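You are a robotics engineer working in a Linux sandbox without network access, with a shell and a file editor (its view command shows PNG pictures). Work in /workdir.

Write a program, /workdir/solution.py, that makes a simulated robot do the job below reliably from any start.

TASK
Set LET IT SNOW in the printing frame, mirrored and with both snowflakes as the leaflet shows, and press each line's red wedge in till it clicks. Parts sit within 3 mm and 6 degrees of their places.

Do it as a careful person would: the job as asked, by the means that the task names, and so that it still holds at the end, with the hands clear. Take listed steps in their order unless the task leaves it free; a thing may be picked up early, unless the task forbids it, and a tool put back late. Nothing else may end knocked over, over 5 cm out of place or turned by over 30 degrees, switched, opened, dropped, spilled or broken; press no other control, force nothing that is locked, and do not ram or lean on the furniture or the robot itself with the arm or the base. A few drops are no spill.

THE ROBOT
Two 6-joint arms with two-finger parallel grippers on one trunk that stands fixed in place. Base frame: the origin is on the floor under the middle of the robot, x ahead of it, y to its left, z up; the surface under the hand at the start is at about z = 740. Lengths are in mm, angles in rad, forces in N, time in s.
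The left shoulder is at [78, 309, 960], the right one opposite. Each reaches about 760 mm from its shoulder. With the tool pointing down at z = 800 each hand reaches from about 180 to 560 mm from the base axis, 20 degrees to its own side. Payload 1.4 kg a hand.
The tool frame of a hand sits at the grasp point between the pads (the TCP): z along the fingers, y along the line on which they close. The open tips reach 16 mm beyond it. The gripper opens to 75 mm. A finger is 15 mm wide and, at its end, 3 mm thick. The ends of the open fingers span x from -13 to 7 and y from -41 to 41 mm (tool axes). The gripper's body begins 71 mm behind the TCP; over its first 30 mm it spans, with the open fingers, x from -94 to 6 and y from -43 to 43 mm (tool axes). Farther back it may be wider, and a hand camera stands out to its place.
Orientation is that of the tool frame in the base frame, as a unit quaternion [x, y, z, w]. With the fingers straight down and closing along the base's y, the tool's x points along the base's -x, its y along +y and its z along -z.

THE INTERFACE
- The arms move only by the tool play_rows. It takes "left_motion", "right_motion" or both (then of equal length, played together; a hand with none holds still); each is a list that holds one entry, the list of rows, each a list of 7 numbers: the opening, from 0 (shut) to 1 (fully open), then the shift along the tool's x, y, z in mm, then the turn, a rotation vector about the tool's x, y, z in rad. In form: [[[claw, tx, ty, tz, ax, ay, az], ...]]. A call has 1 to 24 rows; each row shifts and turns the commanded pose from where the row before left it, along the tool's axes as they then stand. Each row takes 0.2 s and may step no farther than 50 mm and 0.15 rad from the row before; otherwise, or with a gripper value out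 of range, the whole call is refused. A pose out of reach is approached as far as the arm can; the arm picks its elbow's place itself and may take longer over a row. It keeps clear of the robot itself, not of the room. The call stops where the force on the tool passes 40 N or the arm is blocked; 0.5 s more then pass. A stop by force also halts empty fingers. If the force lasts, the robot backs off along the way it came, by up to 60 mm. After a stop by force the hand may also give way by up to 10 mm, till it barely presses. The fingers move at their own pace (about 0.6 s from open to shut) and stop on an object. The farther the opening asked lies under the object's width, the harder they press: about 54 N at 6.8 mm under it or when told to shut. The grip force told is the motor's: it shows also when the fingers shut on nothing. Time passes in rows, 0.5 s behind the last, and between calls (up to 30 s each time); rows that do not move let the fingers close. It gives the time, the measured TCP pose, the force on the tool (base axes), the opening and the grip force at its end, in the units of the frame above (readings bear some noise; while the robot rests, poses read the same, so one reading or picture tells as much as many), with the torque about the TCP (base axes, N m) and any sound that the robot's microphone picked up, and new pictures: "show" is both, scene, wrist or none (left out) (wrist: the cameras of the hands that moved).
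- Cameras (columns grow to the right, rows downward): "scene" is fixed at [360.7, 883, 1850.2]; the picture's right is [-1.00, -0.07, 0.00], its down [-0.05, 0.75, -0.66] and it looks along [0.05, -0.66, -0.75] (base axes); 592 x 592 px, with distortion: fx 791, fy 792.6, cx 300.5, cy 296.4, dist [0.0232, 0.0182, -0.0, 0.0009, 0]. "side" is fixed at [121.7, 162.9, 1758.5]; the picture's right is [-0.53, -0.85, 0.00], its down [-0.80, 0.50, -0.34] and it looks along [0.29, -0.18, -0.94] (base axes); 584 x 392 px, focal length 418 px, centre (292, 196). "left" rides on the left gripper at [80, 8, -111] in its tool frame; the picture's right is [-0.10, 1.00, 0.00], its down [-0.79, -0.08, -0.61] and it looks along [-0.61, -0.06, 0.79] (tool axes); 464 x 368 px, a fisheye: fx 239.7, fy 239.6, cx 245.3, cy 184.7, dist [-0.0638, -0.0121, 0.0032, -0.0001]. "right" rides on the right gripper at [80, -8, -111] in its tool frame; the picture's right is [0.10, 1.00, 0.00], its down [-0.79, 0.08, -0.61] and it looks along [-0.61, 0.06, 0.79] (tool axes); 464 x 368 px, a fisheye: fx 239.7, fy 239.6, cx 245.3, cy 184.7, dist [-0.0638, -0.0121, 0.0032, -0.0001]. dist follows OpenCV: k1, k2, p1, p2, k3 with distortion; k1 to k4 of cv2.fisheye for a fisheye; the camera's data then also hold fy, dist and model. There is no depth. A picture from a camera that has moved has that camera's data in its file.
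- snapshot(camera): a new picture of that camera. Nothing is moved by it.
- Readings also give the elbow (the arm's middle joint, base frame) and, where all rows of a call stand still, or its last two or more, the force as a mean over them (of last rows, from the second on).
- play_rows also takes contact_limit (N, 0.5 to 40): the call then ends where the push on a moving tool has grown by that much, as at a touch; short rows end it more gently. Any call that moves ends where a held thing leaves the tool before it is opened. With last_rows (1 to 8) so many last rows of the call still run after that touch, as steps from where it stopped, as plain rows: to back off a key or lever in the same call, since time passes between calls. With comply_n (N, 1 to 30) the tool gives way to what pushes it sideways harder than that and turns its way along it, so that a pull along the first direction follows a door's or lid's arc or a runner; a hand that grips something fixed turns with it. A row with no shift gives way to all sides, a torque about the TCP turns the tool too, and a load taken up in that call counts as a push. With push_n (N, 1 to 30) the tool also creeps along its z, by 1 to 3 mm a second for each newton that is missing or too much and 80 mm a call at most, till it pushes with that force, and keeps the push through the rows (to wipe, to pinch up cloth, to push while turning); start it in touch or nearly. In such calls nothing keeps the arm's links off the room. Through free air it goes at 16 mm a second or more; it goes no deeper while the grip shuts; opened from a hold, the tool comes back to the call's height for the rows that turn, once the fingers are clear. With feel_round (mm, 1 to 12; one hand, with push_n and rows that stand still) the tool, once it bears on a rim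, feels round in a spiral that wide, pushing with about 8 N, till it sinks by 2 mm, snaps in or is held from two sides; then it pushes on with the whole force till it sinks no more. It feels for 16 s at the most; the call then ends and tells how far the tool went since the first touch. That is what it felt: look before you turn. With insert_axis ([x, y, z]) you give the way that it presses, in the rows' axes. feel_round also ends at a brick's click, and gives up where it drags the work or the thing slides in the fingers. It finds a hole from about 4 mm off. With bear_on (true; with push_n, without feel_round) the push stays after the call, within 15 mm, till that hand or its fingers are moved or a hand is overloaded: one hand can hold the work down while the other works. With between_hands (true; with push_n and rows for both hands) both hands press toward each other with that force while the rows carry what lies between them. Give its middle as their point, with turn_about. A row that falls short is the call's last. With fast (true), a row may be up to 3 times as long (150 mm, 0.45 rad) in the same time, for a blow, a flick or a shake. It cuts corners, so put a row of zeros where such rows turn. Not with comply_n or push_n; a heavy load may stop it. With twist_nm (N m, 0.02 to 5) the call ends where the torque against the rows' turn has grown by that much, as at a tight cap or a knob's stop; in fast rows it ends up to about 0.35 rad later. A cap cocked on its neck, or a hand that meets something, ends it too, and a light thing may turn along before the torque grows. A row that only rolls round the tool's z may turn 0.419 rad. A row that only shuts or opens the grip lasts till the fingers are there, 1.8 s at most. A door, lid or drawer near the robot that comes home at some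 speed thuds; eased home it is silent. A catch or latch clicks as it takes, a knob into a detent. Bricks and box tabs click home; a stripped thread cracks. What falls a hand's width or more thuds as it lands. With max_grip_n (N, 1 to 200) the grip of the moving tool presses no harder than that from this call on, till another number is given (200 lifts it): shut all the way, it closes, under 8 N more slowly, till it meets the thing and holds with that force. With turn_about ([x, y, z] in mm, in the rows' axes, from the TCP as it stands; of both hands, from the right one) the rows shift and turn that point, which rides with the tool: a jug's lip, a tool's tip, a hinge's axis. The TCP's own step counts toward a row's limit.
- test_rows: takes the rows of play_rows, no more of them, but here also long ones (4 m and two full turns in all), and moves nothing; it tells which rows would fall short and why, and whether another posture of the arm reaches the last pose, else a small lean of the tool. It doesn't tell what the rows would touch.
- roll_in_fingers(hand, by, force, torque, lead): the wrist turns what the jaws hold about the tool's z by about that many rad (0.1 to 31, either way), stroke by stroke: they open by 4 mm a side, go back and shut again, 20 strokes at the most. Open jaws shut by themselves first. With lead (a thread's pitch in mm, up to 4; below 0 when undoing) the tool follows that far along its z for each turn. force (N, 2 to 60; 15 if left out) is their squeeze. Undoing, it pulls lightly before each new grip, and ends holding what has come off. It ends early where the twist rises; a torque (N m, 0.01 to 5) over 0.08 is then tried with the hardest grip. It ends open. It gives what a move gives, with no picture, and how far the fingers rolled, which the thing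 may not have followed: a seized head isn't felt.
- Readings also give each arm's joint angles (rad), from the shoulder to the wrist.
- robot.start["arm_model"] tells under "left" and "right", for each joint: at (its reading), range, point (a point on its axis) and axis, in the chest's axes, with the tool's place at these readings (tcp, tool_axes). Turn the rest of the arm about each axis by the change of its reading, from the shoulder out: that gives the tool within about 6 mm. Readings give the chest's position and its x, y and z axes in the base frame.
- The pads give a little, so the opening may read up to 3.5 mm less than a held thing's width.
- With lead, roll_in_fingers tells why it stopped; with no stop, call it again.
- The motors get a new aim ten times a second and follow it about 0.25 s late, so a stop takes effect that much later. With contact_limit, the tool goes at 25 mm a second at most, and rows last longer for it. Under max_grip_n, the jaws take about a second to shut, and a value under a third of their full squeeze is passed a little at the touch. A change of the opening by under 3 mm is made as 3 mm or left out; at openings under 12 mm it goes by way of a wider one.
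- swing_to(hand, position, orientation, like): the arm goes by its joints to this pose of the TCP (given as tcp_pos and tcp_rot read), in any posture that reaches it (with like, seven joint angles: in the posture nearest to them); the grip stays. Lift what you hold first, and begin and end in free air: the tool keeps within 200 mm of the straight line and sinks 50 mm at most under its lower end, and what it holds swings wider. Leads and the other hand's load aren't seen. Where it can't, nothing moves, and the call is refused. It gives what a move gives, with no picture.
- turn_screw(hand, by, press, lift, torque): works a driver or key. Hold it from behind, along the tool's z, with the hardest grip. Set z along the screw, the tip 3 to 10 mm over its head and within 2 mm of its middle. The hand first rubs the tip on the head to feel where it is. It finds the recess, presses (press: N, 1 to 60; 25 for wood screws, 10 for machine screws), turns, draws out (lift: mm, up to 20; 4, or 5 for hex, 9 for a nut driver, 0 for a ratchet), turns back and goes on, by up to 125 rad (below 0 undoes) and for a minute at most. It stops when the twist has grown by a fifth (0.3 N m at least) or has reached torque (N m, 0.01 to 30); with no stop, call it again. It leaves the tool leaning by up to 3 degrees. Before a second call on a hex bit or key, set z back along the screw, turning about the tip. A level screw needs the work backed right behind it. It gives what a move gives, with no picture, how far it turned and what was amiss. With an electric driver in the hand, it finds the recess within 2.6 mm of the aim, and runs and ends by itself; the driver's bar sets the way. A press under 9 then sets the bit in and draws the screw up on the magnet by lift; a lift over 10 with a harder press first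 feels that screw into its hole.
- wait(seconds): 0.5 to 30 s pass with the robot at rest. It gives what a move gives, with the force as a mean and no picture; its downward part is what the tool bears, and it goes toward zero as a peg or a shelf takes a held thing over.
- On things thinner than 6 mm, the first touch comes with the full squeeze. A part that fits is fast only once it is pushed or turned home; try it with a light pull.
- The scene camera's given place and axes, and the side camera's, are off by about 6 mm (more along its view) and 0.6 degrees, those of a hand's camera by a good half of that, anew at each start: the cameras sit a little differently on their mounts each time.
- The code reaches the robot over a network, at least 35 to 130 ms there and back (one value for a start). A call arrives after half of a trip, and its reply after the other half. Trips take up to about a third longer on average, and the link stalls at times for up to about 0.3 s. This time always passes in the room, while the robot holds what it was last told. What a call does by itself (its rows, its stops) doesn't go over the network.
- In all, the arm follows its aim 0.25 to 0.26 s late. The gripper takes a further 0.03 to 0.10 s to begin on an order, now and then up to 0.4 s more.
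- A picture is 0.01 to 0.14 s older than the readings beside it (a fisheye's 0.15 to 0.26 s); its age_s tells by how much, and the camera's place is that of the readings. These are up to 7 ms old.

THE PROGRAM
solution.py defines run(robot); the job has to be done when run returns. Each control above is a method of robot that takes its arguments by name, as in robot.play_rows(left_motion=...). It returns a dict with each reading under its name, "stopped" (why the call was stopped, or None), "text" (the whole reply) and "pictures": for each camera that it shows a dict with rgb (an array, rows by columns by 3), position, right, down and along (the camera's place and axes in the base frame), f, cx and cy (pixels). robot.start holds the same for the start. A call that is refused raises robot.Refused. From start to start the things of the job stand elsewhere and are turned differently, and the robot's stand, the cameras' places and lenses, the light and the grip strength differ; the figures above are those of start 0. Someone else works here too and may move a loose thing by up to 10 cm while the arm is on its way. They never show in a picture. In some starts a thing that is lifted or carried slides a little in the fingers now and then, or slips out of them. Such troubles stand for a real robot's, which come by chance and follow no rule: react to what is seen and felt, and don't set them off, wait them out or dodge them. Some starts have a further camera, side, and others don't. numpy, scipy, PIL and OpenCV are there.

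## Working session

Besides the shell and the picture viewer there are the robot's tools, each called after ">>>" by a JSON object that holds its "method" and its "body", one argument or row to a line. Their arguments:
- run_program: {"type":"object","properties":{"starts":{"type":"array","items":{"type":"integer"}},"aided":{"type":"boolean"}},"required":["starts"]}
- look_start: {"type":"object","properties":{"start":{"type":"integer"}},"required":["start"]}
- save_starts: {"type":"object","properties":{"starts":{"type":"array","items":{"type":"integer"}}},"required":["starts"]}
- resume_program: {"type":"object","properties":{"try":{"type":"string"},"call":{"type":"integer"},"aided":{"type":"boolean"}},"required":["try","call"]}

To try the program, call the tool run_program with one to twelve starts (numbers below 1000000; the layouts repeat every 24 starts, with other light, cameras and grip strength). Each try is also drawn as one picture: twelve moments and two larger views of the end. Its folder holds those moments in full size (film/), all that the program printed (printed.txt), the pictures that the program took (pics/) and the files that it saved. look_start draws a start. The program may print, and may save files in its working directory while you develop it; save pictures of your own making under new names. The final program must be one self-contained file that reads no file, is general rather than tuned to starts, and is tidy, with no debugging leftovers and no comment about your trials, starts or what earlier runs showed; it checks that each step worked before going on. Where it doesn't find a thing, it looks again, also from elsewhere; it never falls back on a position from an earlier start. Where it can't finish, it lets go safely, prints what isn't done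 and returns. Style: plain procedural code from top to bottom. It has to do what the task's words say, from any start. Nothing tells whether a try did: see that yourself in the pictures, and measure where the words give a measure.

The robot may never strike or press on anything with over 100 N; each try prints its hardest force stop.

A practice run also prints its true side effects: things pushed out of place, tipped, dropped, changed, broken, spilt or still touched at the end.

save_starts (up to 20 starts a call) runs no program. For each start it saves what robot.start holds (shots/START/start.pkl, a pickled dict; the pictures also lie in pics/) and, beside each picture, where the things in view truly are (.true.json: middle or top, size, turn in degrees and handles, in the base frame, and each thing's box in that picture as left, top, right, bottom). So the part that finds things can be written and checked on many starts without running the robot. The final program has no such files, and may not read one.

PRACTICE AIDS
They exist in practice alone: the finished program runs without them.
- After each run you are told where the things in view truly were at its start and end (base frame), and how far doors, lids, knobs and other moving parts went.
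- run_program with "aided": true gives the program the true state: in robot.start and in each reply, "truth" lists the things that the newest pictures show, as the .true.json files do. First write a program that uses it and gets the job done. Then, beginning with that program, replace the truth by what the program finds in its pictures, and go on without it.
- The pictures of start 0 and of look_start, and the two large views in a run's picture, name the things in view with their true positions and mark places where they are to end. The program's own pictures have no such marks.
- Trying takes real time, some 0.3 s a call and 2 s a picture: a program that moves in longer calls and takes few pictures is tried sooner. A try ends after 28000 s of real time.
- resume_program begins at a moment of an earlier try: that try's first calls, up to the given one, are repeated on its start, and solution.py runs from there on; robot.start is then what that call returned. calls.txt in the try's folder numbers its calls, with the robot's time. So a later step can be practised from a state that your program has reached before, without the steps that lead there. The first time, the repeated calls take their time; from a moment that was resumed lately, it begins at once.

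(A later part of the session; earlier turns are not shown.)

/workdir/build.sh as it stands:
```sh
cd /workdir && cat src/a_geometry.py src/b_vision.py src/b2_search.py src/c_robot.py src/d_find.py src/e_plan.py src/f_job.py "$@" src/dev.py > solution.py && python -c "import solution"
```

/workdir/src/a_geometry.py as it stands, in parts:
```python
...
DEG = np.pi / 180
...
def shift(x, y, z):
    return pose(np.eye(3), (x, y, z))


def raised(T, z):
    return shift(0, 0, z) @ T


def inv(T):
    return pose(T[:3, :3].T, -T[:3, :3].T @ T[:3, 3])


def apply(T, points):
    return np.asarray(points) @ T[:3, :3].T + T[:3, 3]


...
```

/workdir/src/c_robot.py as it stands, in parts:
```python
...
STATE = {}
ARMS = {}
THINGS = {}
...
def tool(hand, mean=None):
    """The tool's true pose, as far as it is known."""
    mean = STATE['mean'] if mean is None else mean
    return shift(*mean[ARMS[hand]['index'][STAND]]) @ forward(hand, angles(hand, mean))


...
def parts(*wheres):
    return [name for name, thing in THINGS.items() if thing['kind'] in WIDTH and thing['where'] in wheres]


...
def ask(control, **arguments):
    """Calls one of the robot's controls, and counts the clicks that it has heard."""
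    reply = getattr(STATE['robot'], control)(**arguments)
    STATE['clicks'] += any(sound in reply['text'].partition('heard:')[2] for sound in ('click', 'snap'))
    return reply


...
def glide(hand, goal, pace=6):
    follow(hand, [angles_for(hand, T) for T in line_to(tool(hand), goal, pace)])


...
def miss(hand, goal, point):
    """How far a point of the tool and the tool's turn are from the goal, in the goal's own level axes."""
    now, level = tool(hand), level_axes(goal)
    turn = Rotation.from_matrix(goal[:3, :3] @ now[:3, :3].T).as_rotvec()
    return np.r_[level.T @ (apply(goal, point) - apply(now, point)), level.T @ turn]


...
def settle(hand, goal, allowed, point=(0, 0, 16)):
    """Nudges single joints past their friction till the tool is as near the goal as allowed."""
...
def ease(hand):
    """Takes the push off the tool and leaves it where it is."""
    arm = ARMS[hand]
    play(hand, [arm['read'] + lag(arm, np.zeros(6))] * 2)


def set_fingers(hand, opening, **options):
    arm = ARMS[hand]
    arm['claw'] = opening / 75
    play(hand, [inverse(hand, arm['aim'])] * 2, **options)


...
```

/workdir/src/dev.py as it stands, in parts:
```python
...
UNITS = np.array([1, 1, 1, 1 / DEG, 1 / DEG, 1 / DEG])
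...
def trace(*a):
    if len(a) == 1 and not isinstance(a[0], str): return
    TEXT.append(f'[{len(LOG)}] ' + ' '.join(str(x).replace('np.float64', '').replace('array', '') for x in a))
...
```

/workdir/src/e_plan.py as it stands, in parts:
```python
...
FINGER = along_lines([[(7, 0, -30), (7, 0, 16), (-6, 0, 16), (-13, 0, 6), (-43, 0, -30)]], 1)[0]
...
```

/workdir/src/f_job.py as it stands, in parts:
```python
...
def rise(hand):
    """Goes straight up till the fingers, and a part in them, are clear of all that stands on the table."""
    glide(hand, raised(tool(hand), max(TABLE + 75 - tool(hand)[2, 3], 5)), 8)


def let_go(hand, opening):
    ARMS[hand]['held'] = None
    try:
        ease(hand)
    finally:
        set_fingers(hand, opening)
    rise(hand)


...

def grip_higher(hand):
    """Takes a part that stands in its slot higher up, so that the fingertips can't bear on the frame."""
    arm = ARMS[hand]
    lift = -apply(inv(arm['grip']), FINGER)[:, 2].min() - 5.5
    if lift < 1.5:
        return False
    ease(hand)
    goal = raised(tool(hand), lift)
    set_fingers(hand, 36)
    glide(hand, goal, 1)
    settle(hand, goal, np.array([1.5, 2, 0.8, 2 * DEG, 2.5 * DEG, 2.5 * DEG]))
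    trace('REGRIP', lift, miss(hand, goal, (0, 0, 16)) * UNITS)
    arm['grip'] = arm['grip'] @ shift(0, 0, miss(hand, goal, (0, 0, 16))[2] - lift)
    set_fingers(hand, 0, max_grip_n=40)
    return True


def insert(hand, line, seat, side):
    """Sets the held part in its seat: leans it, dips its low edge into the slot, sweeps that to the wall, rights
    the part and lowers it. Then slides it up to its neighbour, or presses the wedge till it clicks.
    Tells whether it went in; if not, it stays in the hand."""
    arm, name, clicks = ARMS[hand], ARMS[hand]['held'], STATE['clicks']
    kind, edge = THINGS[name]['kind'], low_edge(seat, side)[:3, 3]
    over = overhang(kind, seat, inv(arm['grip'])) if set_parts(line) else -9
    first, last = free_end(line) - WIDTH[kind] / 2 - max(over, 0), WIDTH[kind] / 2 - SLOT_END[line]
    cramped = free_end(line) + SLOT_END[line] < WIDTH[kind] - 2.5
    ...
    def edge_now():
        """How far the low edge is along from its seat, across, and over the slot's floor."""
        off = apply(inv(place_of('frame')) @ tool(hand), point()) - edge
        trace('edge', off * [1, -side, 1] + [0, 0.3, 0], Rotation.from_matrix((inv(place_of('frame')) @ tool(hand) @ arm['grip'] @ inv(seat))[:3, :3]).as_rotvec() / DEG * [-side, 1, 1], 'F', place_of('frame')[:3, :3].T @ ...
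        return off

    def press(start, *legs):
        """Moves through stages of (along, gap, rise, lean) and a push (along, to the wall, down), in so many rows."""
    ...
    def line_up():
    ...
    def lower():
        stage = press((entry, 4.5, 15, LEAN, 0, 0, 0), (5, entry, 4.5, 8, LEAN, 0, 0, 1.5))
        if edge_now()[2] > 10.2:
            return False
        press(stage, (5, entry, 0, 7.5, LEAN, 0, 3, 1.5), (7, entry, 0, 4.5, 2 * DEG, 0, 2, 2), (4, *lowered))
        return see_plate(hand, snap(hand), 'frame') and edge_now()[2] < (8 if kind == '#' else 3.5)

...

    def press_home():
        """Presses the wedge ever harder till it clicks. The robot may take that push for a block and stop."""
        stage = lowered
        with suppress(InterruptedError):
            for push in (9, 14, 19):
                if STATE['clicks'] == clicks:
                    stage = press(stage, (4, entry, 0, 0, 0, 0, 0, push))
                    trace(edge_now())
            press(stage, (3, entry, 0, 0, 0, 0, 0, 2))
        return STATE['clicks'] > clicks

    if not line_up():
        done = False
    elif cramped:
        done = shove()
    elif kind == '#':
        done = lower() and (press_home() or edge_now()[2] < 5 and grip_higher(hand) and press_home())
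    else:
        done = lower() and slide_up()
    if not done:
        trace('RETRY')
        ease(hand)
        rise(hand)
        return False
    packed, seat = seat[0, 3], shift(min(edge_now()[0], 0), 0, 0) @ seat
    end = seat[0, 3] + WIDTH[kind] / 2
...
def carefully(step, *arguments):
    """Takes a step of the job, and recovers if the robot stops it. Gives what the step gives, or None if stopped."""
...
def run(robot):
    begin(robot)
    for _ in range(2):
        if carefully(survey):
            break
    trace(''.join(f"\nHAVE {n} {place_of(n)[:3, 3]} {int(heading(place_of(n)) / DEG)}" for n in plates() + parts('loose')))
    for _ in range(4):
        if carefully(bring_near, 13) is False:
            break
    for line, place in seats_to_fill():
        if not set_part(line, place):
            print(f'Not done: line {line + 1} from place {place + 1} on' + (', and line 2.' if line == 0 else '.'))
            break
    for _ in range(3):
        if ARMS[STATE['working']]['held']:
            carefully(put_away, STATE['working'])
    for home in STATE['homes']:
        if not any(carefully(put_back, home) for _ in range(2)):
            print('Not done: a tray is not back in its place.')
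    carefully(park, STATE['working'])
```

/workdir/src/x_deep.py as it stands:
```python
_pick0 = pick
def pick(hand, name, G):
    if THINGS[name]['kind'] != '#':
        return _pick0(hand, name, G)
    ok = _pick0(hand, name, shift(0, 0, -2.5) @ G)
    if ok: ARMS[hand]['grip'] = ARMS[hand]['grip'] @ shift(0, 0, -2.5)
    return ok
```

```bash
cd /workdir && python - <<'E'
p='src/f_job.py'
s=open(p).read()
a=s.index('def grip_higher(hand):'); b=s.index('def insert(hand')
s=s[:a]+'''def grip_higher(hand):
    """Shuts the open fingers higher up on a part that stands in its slot, so that their tips clear the frame."""
    arm = ARMS[hand]
    lift = max(-apply(inv(arm['grip']), FINGER)[:, 2].min() - 5.5, 0)
    goal = raised(tool(hand), lift)
    glide(hand, goal, 1)
    settle(hand, goal, np.array([1.5, 2, 0.8, 2 * DEG, 2.5 * DEG, 2.5 * DEG]))
    trace('REGRIP', round(lift, 1), miss(hand, goal, (0, 0, 16)) * UNITS)
    arm['grip'] = arm['grip'] @ shift(0, 0, miss(hand, goal, (0, 0, 16))[2] - lift)
    set_fingers(hand, 0, max_grip_n=40)


'''+s[b:]
a=s.index('    def press_home():'); b=s.index('    if not line_up():')
s=s[:a]+'''    def press_home():
        """Presses the wedge ever harder till it clicks, and opens the fingers; without a click it is taken anew."""
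        stage = lowered
        # The robot may take this push for a blocked arm, and stop.
        with suppress(InterruptedError):
            for push in (9, 14, 19):
                if STATE['clicks'] == clicks:
                    stage = press(stage, (4, entry, 0, 0, 0, 0, 0, push))
                    trace(edge_now())
        ease(hand)
        trace(edge_now())
        if STATE['clicks'] > clicks or edge_now()[2] < 5:
            release(hand, 42)
            if STATE['clicks'] == clicks:
                grip_higher(hand)
        return STATE['clicks'] > clicks

'''+s[b:]
s=s.replace("        done = lower() and (press_home() or edge_now()[2] < 5 and grip_higher(hand) and press_home())\n","        done = lower() and (press_home() or press_home())\n")
s=s.replace('''def let_go(hand, opening):
    ARMS[hand]['held'] = None
    try:
        ease(hand)
    finally:
        set_fingers(hand, opening)
    rise(hand)
''','''def release(hand, opening):
    try:
        ease(hand)
    finally:
        set_fingers(hand, opening)


def let_go(hand, opening):
    ARMS[hand]['held'] = None
    release(hand, opening)
    rise(hand)
''')
s=s.replace('''    carefully(park, STATE['working'])
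''','''    carefully(park, STATE['working'])
    if STATE['clicks'] < sum(THINGS[name]['kind'] == '#' for name in parts('set')):
        print('Not done: a wedge has come loose again.')
''')
open(p,'w').write(s)
p='src/c_robot.py'
s=open(p).read()
s=s.replace('''    """Calls one of the robot's controls, and counts the clicks that it has heard."""
    reply = getattr(STATE['robot'], control)(**arguments)
    STATE['clicks'] += any(sound in reply['text'].partition('heard:')[2] for sound in ('click', 'snap'))
''','''    """Calls one of the robot's controls, and counts the clicks that it has heard. A pop undoes a click."""
    reply = getattr(STATE['robot'], control)(**arguments)
    heard = reply['text'].partition('heard:')[2].partition('\\n')[0]
    STATE['clicks'] += heard.count('click') + heard.count('snap') - heard.count('pop')
''')
open(p,'w').write(s)
E
grep -h "heard: thud" runs/*/trace.txt; grep -l "heard: thud" runs/*/trace.txt; sed -n '/^def insert/,/^def see_set/p' src/f_job.py | tail -62; bash build.sh src/x_deep.py
```

```text
[151] REPLY None ['heard: thud']
[153] REPLY None ['heard: thud']
[530] REPLY stopped in row 10 (left hand): the held thing left the tool; the commanded pose is now the measured one ['heard: thud']
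runs/011_start2/trace.txt
runs/013_start2/trace.txt
        for other in set_parts(line):
            THINGS[other]['seat'][0, 3] = THINGS[other]['packed']

    def lower():
        stage = press((entry, 4.5, 15, LEAN, 0, 0, 0), (5, entry, 4.5, 8, LEAN, 0, 0, 1.5))
        if edge_now()[2] > 10.2:
            return False
        press(stage, (5, entry, 0, 7.5, LEAN, 0, 3, 1.5), (7, entry, 0, 4.5, 2 * DEG, 0, 2, 2), (4, *lowered))
        return see_plate(hand, snap(hand), 'frame') and edge_now()[2] < (8 if kind == '#' else 3.5)

    def slide_up():
        end, push = (0, 2.5) if over < -0.5 else (-over - 2, 0)
        press(lowered, (2, entry, 0.3, 0, 0, 0, 0, 1), (5, end, 0.3, 0, 0, push, 0, 1))
        along, _, lift = edge_now()
        if lift > 3.5:
            trace('HIGH', round(lift, 1))
            press((along, 0.3, lift, 0, 0, 0, 0), (4, along - 1, 0.3, 0, 0, 0, 0, 2))
        return edge_now()[2] < 5.5

    def press_home():
        """Presses the wedge ever harder till it clicks, and opens the fingers; without a click it is taken anew."""
        stage = lowered
        # The robot may take this push for a blocked arm, and stop.
        with suppress(InterruptedError):
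            for push in (9, 14, 19):
                if STATE['clicks'] == clicks:
                    stage = press(stage, (4, entry, 0, 0, 0, 0, 0, push))
                    trace(edge_now())
        ease(hand)
        trace(edge_now())
        if STATE['clicks'] > clicks or edge_now()[2] < 5:
            release(hand, 42)
            if STATE['clicks'] == clicks:
                grip_higher(hand)
        return STATE['clicks'] > clicks

    if not line_up():
        done = False
    elif cramped:
        done = shove()
    elif kind == '#':
        done = lower() and (press_home() or press_home())
    else:
        done = lower() and slide_up()
    if not done:
        trace('RETRY')
        ease(hand)
        rise(hand)
        return False
    packed, seat = seat[0, 3], shift(min(edge_now()[0], 0), 0, 0) @ seat
    end = seat[0, 3] + WIDTH[kind] / 2
    for other in sorted(set_parts(line), key=lambda n: THINGS[n]['seat'][0, 3]):
        half = WIDTH[THINGS[other]['kind']] / 2
        THINGS[other]['seat'][0, 3] = max(THINGS[other]['seat'][0, 3], end + half)
        end = THINGS[other]['seat'][0, 3] + half
    THINGS[name].update(where='set', seat=seat, packed=packed)
    let_go(hand, 42)
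    loosen('frame', (0.3, 0.002))
    return True


def see_set(hand, pic, name):
```

```bash
cd /workdir && for d in 011_start2 013_start2; do echo == $d; grep -B9 -A4 "heard: thud" runs/$d/trace.txt | cut -c1-170; done; grep -l "left the tool\|fingers are empty" runs/*/trace.txt
```

```text
== 011_start2
[144] > hover False 10 [-4.85  4.11 14.78] [ 8.01 -1.87  0.16] F [-0.08 -0.44  0.  ] frame [355.81  22.84 143.31]
[145] > lowered [-3.48  4.05  8.23] [ 7.98 -0.85  0.18] F [ 2.56 -0.41  3.8 ] frame [355.81  22.84 143.31]
[147] plate frame ((0.9), (1.6), ([ 0.46, -0.11, -0.99, -0.18, -0.09, -0.13]))
[147] part _4 0.68 (0.06, (84.0), ([  3.95,  -0.06,  -0.25,  -0.07, -13.14,   0.18]))
[147] > swept [-3.14  0.12  8.2 ] [ 7.8  -0.56  0.34] F [2.15 3.89 0.3 ] frame [355.82  22.87 143.31]
[148] > untilted [-3.33 -0.82  7.29] [ 2.32 -0.52  0.31] F [0.95 2.78 3.1 ] frame [355.82  22.87 143.31]
[150] plate frame ((0.91), (1.7), ([ 1.3 ,  0.74, -1.03,  0.09, -0.19,  0.04]))
[150] part _4 0.59 (0.21, (25.9), ([ 1.56,  0.12, -0.72,  0.03, -7.37,  0.01]))
[150] > down [-17.53  -0.18   2.1 ] [0.48 9.   0.05] F [0.62 1.16 1.6 ] frame [355.85  22.88 143.29]
[151] REPLY None ['heard: thud']
[152] plate frame ((0.87), (4.3), ([ 1.64,  0.23,  1.22, -0.16, -0.33, -0.26]))
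[152] part _4 0.16 None
[152] > slid [ 6.87 -0.01  0.57] [ 0.02 -1.39  0.38] F [ 0.92 -0.44  0.1 ] frame [355.85  22.87 143.27]
[153] REPLY None ['heard: thud']
[153] > rest [-3.73 -0.24  0.03] [0.07 0.75 0.28] F [2.58 0.45 0.8 ] frame [355.85  22.87 143.27]
[156] plate frame ((0.84), (1.3), ([-0.78,  0.32, -0.28,  0.04,  0.13,  0.11]))
[156] part _4 0.76 (0.03, (2.9), ([-3.79,  0.28,  0.66, -0.72, -0.27,  0.36]))
[157] ===== I5 left
== 013_start2
[514] edge [-0.05  1.11 -3.84] [ 0.43 -0.15  0.41] F [-1.43 -0.93 24.6 ]
[515] REPLY stopped in row 5 (left hand): the arm was blocked; the commanded pose is now the measured one []
[515] STOP stopped in row 5 (left hand): the arm was blocked; the commanded pose is now the measured one
[517] --- deliver 0.2 -1 [417.52   6.73 773.75]
[520] find frame [(0.7)] ((170.9), ([-7.66, -1.28,  8.47,  0.09, -0.05,  0.79]))
[520] plate frame ((0.84), (81.9), ([ 7.41,  0.01, 10.22,  0.35,  2.92, -0.48]))
[523] find frame [(0.33), (0.22)] ((2.8), ([-2.11,  8.17, -0.29, -0.  ,  0.46, -3.97]))
[526] find frame [(0.32), (0.5)] ((4.6), ([25.57,  8.42,  2.77, -0.22,  0.17, 11.51]))
[529] find frame [(0.29)] ((7.1), ([11.4 , 11.24, -2.89,  0.  ,  0.2 , -9.15]))
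[530] REPLY stopped in row 10 (left hand): the held thing left the tool; the commanded pose is now the measured one ['heard: thud']
[530] STOP stopped in row 10 (left hand): the held thing left the tool; the commanded pose is now the measured one
[535] find frame [(0.33), (0.74)] ((10.7), ([ 93.54,   1.15,   2.48,   0.3 ,  -0.09, -37.35]))
[535] plate frame ((0.74), (7.3), ([ 93.63,   1.08,   2.36,   0.35,   0.25, -37.36]))
[535] part L42 0.26 None
runs/013_start2/trace.txt
runs/017_start25/trace.txt
```

>>> {"method": "run_program", "body": {
  "starts": [160,166,167,168,169,170,171,172]
}}

```text
start 160: the program ran to its end; ended at 988 s after 547 calls; force stops 0; side effects: none; picture: runs/031_start160/film.png
truly, at the start (base frame, mm): printing frame middle [566.0, -56.0, 748.0], turned -180.0 degrees; letter l block middle [471.0, -223.0, 756.0], turned -88.0 degrees; letter e block middle [449.0, 148.0, 756.0], turned 104.0 degrees; letter t block middle [417.0, -341.0, 756.0], turned -85.0 degrees; blank space block middle [402.0, 77.0, 754.0], turned -72.0 degrees; letter i block middle [495.0, 219.0, 756.0], turned 19.0 degrees; letter t block middle [412.0, -285.0, 756.0], turned -83.0 degrees; snowflake block middle [464.0, 94.0, 756.0], turned -76.0 degrees; letter s block middle [540.0, -273.0, 756.0], turned 92.0 degrees; letter n block middle [433.0, 202.0, 756.0], turned -77.0 degrees; letter o block middle [407.0, -229.0, 756.0], turned -86.0 degrees; letter w block middle [510.0, 165.0, 756.0], turned 17.0 degrees; snowflake block middle [476.0, -279.0, 756.0], turned -82.0 degrees; locking wedge middle [545.0, -329.0, 754.0], turned -85.0 degrees; locking wedge middle [387.0, 131.0, 754.0], turned -74.0 degrees; shallow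 type tray middle [476.0, -279.0, 744.0], turned -85.0 degrees
truly, at the end (base frame, mm): printing frame middle [566.0, -56.0, 748.0], turned -180.0 degrees; letter l block middle [519.0, -80.0, 758.0], turned -180.0 degrees; letter e block middle [536.0, -80.0, 758.0], turned -180.0 degrees; letter t block middle [596.0, -80.0, 758.0], turned -180.0 degrees; blank space block middle [569.0, -80.0, 756.0], turned -180.0 degrees; letter i block middle [581.0, -80.0, 758.0], turned 0.0 degrees; letter t block middle [553.0, -80.0, 758.0], turned -180.0 degrees; snowflake block middle [610.0, -31.0, 758.0], turned -180.0 degrees; letter s block middle [525.0, -32.0, 758.0], turned -180.0 degrees; letter n block middle [544.0, -32.0, 758.0], turned 0.0 degrees; letter o block middle [563.0, -32.0, 758.0], turned -180.0 degrees; letter w block middle [586.0, -32.0, 758.0], turned -180.0 degrees; snowflake block middle [506.0, -33.0, 758.0], turned -180.0 degrees; locking wedge middle [614.0, -80.0, 756.0], turned 0.0 degrees; locking wedge middle [630.0, -32.0, 756.0], turned -180.0 degrees; gate post middle [485.0, 435.0, 772.0], turned -90.0 degrees
calls 547 cpu 151 {'play_rows': 671, 'test_rows': 34, 'swing_to': 1, 'snapshot': 156}

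start 166: the program ran to its end; ended at 1192 s after 677 calls; force stops 0; side effects: none; picture: runs/031_start166/film.png
truly, at the start (base frame, mm): printing frame middle [646.0, 35.0, 748.0], turned -26.0 degrees; letter l block middle [520.0, -162.0, 756.0], turned -68.0 degrees; letter e block middle [575.0, 288.0, 756.0], turned 90.0 degrees; letter t block middle [509.0, -290.0, 756.0], turned -65.0 degrees; blank space block middle [513.0, 229.0, 754.0], turned -86.0 degrees; letter i block middle [637.0, 346.0, 756.0], turned 5.0 degrees; letter t block middle [486.0, -240.0, 756.0], turned -63.0 degrees; snowflake block middle [577.0, 232.0, 756.0], turned -90.0 degrees; letter s block middle [602.0, -186.0, 756.0], turned 112.0 degrees; letter n block middle [573.0, 344.0, 756.0], turned -91.0 degrees; letter o block middle [462.0, -189.0, 756.0], turned -66.0 degrees; letter w block middle [639.0, 290.0, 756.0], turned 3.0 degrees; snowflake block middle [544.0, -213.0, 756.0], turned -63.0 degrees; locking wedge middle [625.0, -236.0, 754.0], turned -65.0 degrees; locking wedge middle [511.0, 285.0, 754.0], turned -88.0 degrees; shallow type tray middle [544.0, -213.0, 744.0], turned -65.0 degrees
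truly, at the end (base frame, mm): printing frame middle [515.0, 89.0, 748.0], turned -25.0 degrees; letter l block middle [568.0, 91.0, 758.0], turned -25.0 degrees; letter e block middle [553.0, 98.0, 758.0], turned -25.0 degrees; letter t block middle [498.0, 123.0, 758.0], turned -24.0 degrees; blank space block middle [523.0, 112.0, 756.0], turned -24.0 degrees; letter i block middle [512.0, 117.0, 758.0], turned -24.0 degrees; letter t block middle [537.0, 105.0, 758.0], turned -24.0 degrees; snowflake block middle [560.0, 42.0, 758.0], turned -25.0 degrees; letter s block middle [543.0, 50.0, 758.0], turned 155.0 degrees; letter n block middle [526.0, 58.0, 758.0], turned 155.0 degrees; letter o block middle [508.0, 66.0, 758.0], turned -25.0 degrees; letter w block middle [487.0, 76.0, 758.0], turned -25.0 degrees; snowflake block middle [465.0, 86.0, 758.0], turned -25.0 degrees; locking wedge middle [447.0, 94.0, 756.0], turned 156.0 degrees; locking wedge middle [482.0, 130.0, 756.0], turned 155.0 degrees; shallow type tray middle [575.0, 288.0, 744.0], turned -88.0 degrees
calls 677 cpu 172 {'play_rows': 740, 'test_rows': 42, 'snapshot': 169}

start 167: the program ran to its end; ended at 801 s after 457 calls; force stops 0; side effects: none; picture: runs/031_start167/film.png
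truly, at the start (base frame, mm): printing frame middle [357.0, -60.0, 748.0], turned 177.0 degrees; letter l block middle [435.0, -284.0, 756.0], turned -112.0 degrees; letter e block middle [416.0, 159.0, 756.0], turned 101.0 degrees; letter t block middle [338.0, -369.0, 756.0], turned -109.0 degrees; blank space block middle [366.0, 90.0, 754.0], turned -75.0 degrees; letter i block middle [467.0, 227.0, 756.0], turned 15.0 degrees; letter t block middle [356.0, -316.0, 756.0], turned -106.0 degrees; snowflake block middle [429.0, 104.0, 756.0], turned -79.0 degrees; letter s block middle [477.0, -357.0, 756.0], turned 68.0 degrees; letter n block middle [404.0, 214.0, 756.0], turned -80.0 degrees; letter o block middle [374.0, -263.0, 756.0], turned -110.0 degrees; letter w block middle [479.0, 173.0, 756.0], turned 13.0 degrees; snowflake block middle [417.0, -337.0, 756.0], turned -106.0 degrees; locking wedge middle [459.0, -410.0, 754.0], turned -109.0 degrees; locking wedge middle [354.0, 145.0, 754.0], turned -78.0 degrees; shallow type tray middle [417.0, -337.0, 744.0], turned -109.0 degrees
truly, at the end (base frame, mm): printing frame middle [357.0, -60.0, 748.0], turned 177.0 degrees; letter l block middle [308.0, -82.0, 758.0], turned 177.0 degrees; letter e block middle [325.0, -82.0, 758.0], turned 177.0 degrees; letter t block middle [385.0, -86.0, 758.0], turned 177.0 degrees; blank space block middle [358.0, -84.0, 756.0], turned -3.0 degrees; letter i block middle [370.0, -85.0, 758.0], turned -3.0 degrees; letter t block middle [342.0, -83.0, 758.0], turned 177.0 degrees; snowflake block middle [402.0, -38.0, 758.0], turned -3.0 degrees; letter s block middle [317.0, -34.0, 758.0], turned 177.0 degrees; letter n block middle [336.0, -35.0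, 758.0], turned -3.0 degrees; letter o block middle [355.0, -36.0, 758.0], turned 177.0 degrees; letter w block middle [378.0, -37.0, 758.0], turned 177.0 degrees; snowflake block middle [298.0, -32.0, 758.0], turned 177.0 degrees; locking wedge middle [403.0, -87.0, 756.0], turned 176.0 degrees; locking wedge middle [422.0, -40.0, 756.0], turned -3.0 degrees; shallow type tray middle [417.0, -337.0, 744.0], turned -109.0 degrees
calls 457 cpu 138 {'play_rows': 517, 'snapshot': 142, 'test_rows': 45}

start 168: the program ran to its end; ended at 905 s after 494 calls; force stops 0; side effects: none; picture: runs/031_start168/film.png
truly, at the start (base frame, mm): printing frame middle [549.0, 32.0, 748.0], turned 3.0 degrees; letter l block middle [446.0, -175.0, 756.0], turned -76.0 degrees; letter e block middle [527.0, 266.0, 756.0], turned 91.0 degrees; letter t block middle [417.0, -301.0, 756.0], turned -73.0 degrees; blank space block middle [466.0, 207.0, 754.0], turned -85.0 degrees; letter i block middle [587.0, 326.0, 756.0], turned 6.0 degrees; letter t block middle [401.0, -247.0, 756.0], turned -71.0 degrees; snowflake block middle [530.0, 210.0, 756.0], turned -88.0 degrees; letter s block middle [523.0, -211.0, 756.0], turned 104.0 degrees; letter n block middle [523.0, 322.0, 756.0], turned -90.0 degrees; letter o block middle [385.0, -194.0, 756.0], turned -75.0 degrees; letter w block middle [590.0, 270.0, 756.0], turned 4.0 degrees; snowflake block middle [462.0, -229.0, 756.0], turned -71.0 degrees; locking wedge middle [539.0, -264.0, 754.0], turned -73.0 degrees; locking wedge middle [463.0, 263.0, 754.0], turned -87.0 degrees; shallow type tray middle [462.0, -229.0, 744.0], turned -73.0 degrees
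truly, at the end (base frame, mm): printing frame middle [549.0, 32.0, 748.0], turned 3.0 degrees; letter l block middle [595.0, 58.0, 758.0], turned 3.0 degrees; letter e block middle [579.0, 57.0, 758.0], turned 3.0 degrees; letter t block middle [517.0, 54.0, 758.0], turned 3.0 degrees; blank space block middle [545.0, 56.0, 756.0], turned 3.0 degrees; letter i block middle [532.0, 55.0, 758.0], turned 4.0 degrees; letter t block middle [561.0, 56.0, 758.0], turned 3.0 degrees; snowflake block middle [611.0, 11.0, 758.0], turned 3.0 degrees; letter s block middle [591.0, 10.0, 758.0], turned -177.0 degrees; letter n block middle [573.0, 9.0, 758.0], turned 3.0 degrees; letter o block middle [553.0, 8.0, 758.0], turned -177.0 degrees; letter w block middle [530.0, 7.0, 758.0], turned 3.0 degrees; snowflake block middle [506.0, 5.0, 758.0], turned 2.0 degrees; locking wedge middle [486.0, 5.0, 756.0], turned 2.0 degrees; locking wedge middle [500.0, 53.0, 756.0], turned 3.0 degrees; gate post middle [485.0, 535.0, 772.0], turned -90.0 degrees
calls 494 cpu 157 {'test_rows': 46, 'snapshot': 140, 'play_rows': 607}

start 169: the program ran to its end; ended at 1053 s after 597 calls; force stops 0; side effects: none; picture: runs/031_start169/film.png
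truly, at the start (base frame, mm): printing frame middle [485.0, -47.0, 748.0], turned -4.0 degrees; letter l block middle [586.0, -268.0, 756.0], turned -108.0 degrees; letter e block middle [570.0, 145.0, 756.0], turned 92.0 degrees; letter t block middle [495.0, -360.0, 756.0], turned -105.0 degrees; blank space block middle [509.0, 85.0, 754.0], turned -84.0 degrees; letter i block middle [631.0, 205.0, 756.0], turned 6.0 degrees; letter t block middle [509.0, -306.0, 756.0], turned -103.0 degrees; snowflake block middle [573.0, 89.0, 756.0], turned -88.0 degrees; letter s block middle [633.0, -339.0, 756.0], turned 72.0 degrees; letter n block middle [567.0, 201.0, 756.0], turned -89.0 degrees; letter o block middle [524.0, -252.0, 756.0], turned -106.0 degrees; letter w block middle [634.0, 149.0, 756.0], turned 4.0 degrees; snowflake block middle [571.0, -322.0, 756.0], turned -103.0 degrees; locking wedge middle [618.0, -393.0, 754.0], turned -105.0 degrees; locking wedge middle [506.0, 141.0, 754.0], turned -87.0 degrees; snowman hat middle [455.0, 555.0, 746.0], turned -90.0 degrees
truly, at the end (base frame, mm): printing frame middle [485.0, -47.0, 748.0], turned -4.0 degrees; letter l block middle [533.0, -26.0, 758.0], turned -4.0 degrees; letter e block middle [517.0, -25.0, 758.0], turned -4.0 degrees; letter t block middle [499.0, -23.0, 758.0], turned -4.0 degrees; blank space block middle [484.0, -23.0, 756.0], turned -4.0 degrees; letter i block middle [471.0, -22.0, 758.0], turned -4.0 degrees; letter t block middle [456.0, -21.0, 758.0], turned -4.0 degrees; snowflake block middle [439.0, -68.0, 758.0], turned 177.0 degrees; letter s block middle [524.0, -73.0, 758.0], turned -4.0 degrees; letter n block middle [506.0, -72.0, 758.0], turned 176.0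 degrees; letter o block middle [486.0, -71.0, 758.0], turned 177.0 degrees; letter w block middle [463.0, -69.0, 758.0], turned -3.0 degrees; snowflake block middle [543.0, -74.0, 758.0], turned 176.0 degrees; locking wedge middle [419.0, -66.0, 756.0], turned 176.0 degrees; locking wedge middle [438.0, -20.0, 756.0], turned -4.0 degrees; shallow type tray middle [571.0, -322.0, 744.0], turned -105.0 degrees
calls 597 cpu 157 {'test_rows': 36, 'play_rows': 656, 'snapshot': 169}

start 170: the program ran to its end; ended at 796 s after 457 calls; force stops 0; side effects: none; picture: runs/031_start170/film.png
truly, at the start (base frame, mm): printing frame middle [356.0, 23.0, 748.0], turned 143.0 degrees; letter l block middle [454.0, -167.0, 756.0], turned -98.0 degrees; letter e block middle [420.0, 280.0, 756.0], turned 75.0 degrees; letter t block middle [380.0, -273.0, 756.0], turned -95.0 degrees; blank space block middle [345.0, 240.0, 754.0], turned -101.0 degrees; letter i block middle [496.0, 319.0, 756.0], turned -11.0 degrees; letter t block middle [385.0, -217.0, 756.0], turned -93.0 degrees; snowflake block middle [407.0, 225.0, 756.0], turned -105.0 degrees; letter s block middle [513.0, -229.0, 756.0], turned 82.0 degrees; letter n block middle [433.0, 334.0, 756.0], turned -106.0 degrees; letter o block middle [391.0, -161.0, 756.0], turned -97.0 degrees; letter w block middle [483.0, 265.0, 756.0], turned -13.0 degrees; snowflake block middle [449.0, -223.0, 756.0], turned -93.0 degrees; locking wedge middle [507.0, -285.0, 754.0], turned -96.0 degrees; locking wedge middle [358.0, 295.0, 754.0], turned -104.0 degrees; shallow type tray middle [449.0, -223.0, 744.0], turned -96.0 degrees
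truly, at the end (base frame, mm): printing frame middle [356.0, 23.0, 748.0], turned 143.0 degrees; letter l block middle [304.0, 31.0, 758.0], turned 143.0 degrees; letter e block middle [318.0, 22.0, 758.0], turned 143.0 degrees; letter t block middle [366.0, -14.0, 758.0], turned 143.0 degrees; blank space block middle [344.0, 2.0, 756.0], turned 143.0 degrees; letter i block middle [354.0, -5.0, 758.0], turned -37.0 degrees; letter t block middle [331.0, 11.0, 758.0], turned 143.0 degrees; snowflake block middle [406.0, 16.0, 758.0], turned 144.0 degrees; letter s block middle [338.0, 66.0, 758.0], turned -37.0 degrees; letter n block middle [353.0, 55.0, 758.0], turned 144.0 degrees; letter o block middle [368.0, 43.0, 758.0], turned 143.0 degrees; letter w block middle [387.0, 30.0, 758.0], turned 144.0 degrees; snowflake block middle [322.0, 78.0, 758.0], turned 143.0 degrees; locking wedge middle [381.0, -25.0, 756.0], turned 143.0 degrees; locking wedge middle [422.0, 4.0, 756.0], turned 143.0 degrees; shallow type tray middle [420.0, 280.0, 744.0], turned -104.0 degrees
calls 457 cpu 121 {'snapshot': 141, 'play_rows': 548, 'test_rows': 31}

start 171: the program ran to its end; ended at 775 s after 441 calls; force stops 0; side effects: none; picture: runs/031_start171/film.png
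truly, at the start (base frame, mm): printing frame middle [436.0, -10.0, 748.0], turned -17.0 degrees; letter l block middle [423.0, -246.0, 756.0], turned -94.0 degrees; letter e block middle [374.0, 217.0, 756.0], turned 83.0 degrees; letter t block middle [357.0, -357.0, 756.0], turned -91.0 degrees; blank space block middle [304.0, 168.0, 754.0], turned -93.0 degrees; letter i block middle [443.0, 267.0, 756.0], turned -3.0 degrees; letter t block middle [358.0, -301.0, 756.0], turned -89.0 degrees; snowflake block middle [368.0, 161.0, 756.0], turned -97.0 degrees; letter s block middle [486.0, -304.0, 756.0], turned 86.0 degrees; letter n block middle [379.0, 273.0, 756.0], turned -98.0 degrees; letter o block middle [359.0, -245.0, 756.0], turned -92.0 degrees; letter w block middle [437.0, 211.0, 756.0], turned -5.0 degrees; snowflake block middle [422.0, -302.0, 756.0], turned -88.0 degrees; locking wedge middle [485.0, -360.0, 754.0], turned -91.0 degrees; locking wedge middle [310.0, 223.0, 754.0], turned -96.0 degrees; gate post middle [385.0, 485.0, 772.0], turned -90.0 degrees
truly, at the end (base frame, mm): printing frame middle [436.0, -10.0, 748.0], turned -17.0 degrees; letter l block middle [488.0, 0.0, 758.0], turned -17.0 degrees; letter e block middle [472.0, 4.0, 758.0], turned -17.0 degrees; letter t block middle [414.0, 21.0, 758.0], turned -17.0 degrees; blank space block middle [441.0, 14.0, 756.0], turned -17.0 degrees; letter i block middle [429.0, 17.0, 758.0], turned -17.0 degrees; letter t block middle [456.0, 9.0, 758.0], turned -17.0 degrees; snowflake block middle [387.0, -20.0, 758.0], turned -17.0 degrees; letter s block middle [468.0, -45.0, 758.0], turned 163.0 degrees; letter n block middle [451.0, -39.0, 758.0], turned 163.0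 degrees; letter o block middle [432.0, -34.0, 758.0], turned 163.0 degrees; letter w block middle [410.0, -27.0, 758.0], turned -17.0 degrees; snowflake block middle [487.0, -50.0, 758.0], turned 163.0 degrees; locking wedge middle [397.0, 27.0, 756.0], turned -16.0 degrees; locking wedge middle [368.0, -15.0, 756.0], turned -17.0 degrees; shallow type tray middle [422.0, -302.0, 744.0], turned -91.0 degrees
calls 441 cpu 122 {'test_rows': 30, 'play_rows': 539, 'snapshot': 136}

start 172: the program ran to its end; ended at 1047 s after 591 calls; force stops 0; side effects: none; picture: runs/031_start172/film.png
truly, at the start (base frame, mm): printing frame middle [498.0, -335.0, 748.0], turned 33.0 degrees; letter l block middle [328.0, -457.0, 756.0], turned -126.0 degrees; letter e block middle [698.0, -142.0, 756.0], turned 30.0 degrees; letter t block middle [213.0, -516.0, 756.0], turned -123.0 degrees; blank space block middle [616.0, -117.0, 754.0], turned -146.0 degrees; letter i block middle [779.0, -167.0, 756.0], turned -55.0 degrees; letter t block middle [244.0, -469.0, 756.0], turned -121.0 degrees; snowflake block middle [650.0, -172.0, 756.0], turned -150.0 degrees; letter s block middle [351.0, -539.0, 756.0], turned 54.0 degrees; letter n block middle [745.0, -113.0, 756.0], turned -151.0 degrees; letter o block middle [274.0, -422.0, 756.0], turned -124.0 degrees; letter w block middle [731.0, -197.0, 756.0], turned -58.0 degrees; snowflake block middle [297.0, -504.0, 756.0], turned -121.0 degrees; locking wedge middle [320.0, -586.0, 754.0], turned -123.0 degrees; locking wedge middle [664.0, -88.0, 754.0], turned -148.0 degrees; shallow type tray middle [297.0, -504.0, 744.0], turned -123.0 degrees
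truly, at the end (base frame, mm): printing frame middle [498.0, -335.0, 748.0], turned 33.0 degrees; letter l block middle [525.0, -289.0, 758.0], turned 33.0 degrees; letter e block middle [511.0, -298.0, 758.0], turned 33.0 degrees; letter t block middle [460.0, -331.0, 758.0], turned 33.0 degrees; blank space block middle [483.0, -316.0, 756.0], turned -147.0 degrees; letter i block middle [473.0, -323.0, 758.0], turned -147.0 degrees; letter t block middle [496.0, -308.0, 758.0], turned 33.0 degrees; snowflake block middle [562.0, -322.0, 758.0], turned -147.0 degrees; letter s block middle [545.0, -333.0, 758.0], turned -147.0 degrees; letter n block middle [530.0, -343.0, 758.0], turned -147.0 degrees; letter o block middle [514.0, -354.0, 758.0], turned -147.0 degrees; letter w block middle [494.0, -366.0, 758.0], turned 33.0 degrees; snowflake block middle [474.0, -379.0, 758.0], turned -147.0 degrees; locking wedge middle [445.0, -341.0, 756.0], turned 33.0 degrees; locking wedge middle [457.0, -390.0, 756.0], turned -147.0 degrees; letter h block middle [381.0, -492.0, 756.0], turned -123.0 degrees
calls 591 cpu 203 {'play_rows': 637, 'test_rows': 61, 'snapshot': 168}
```

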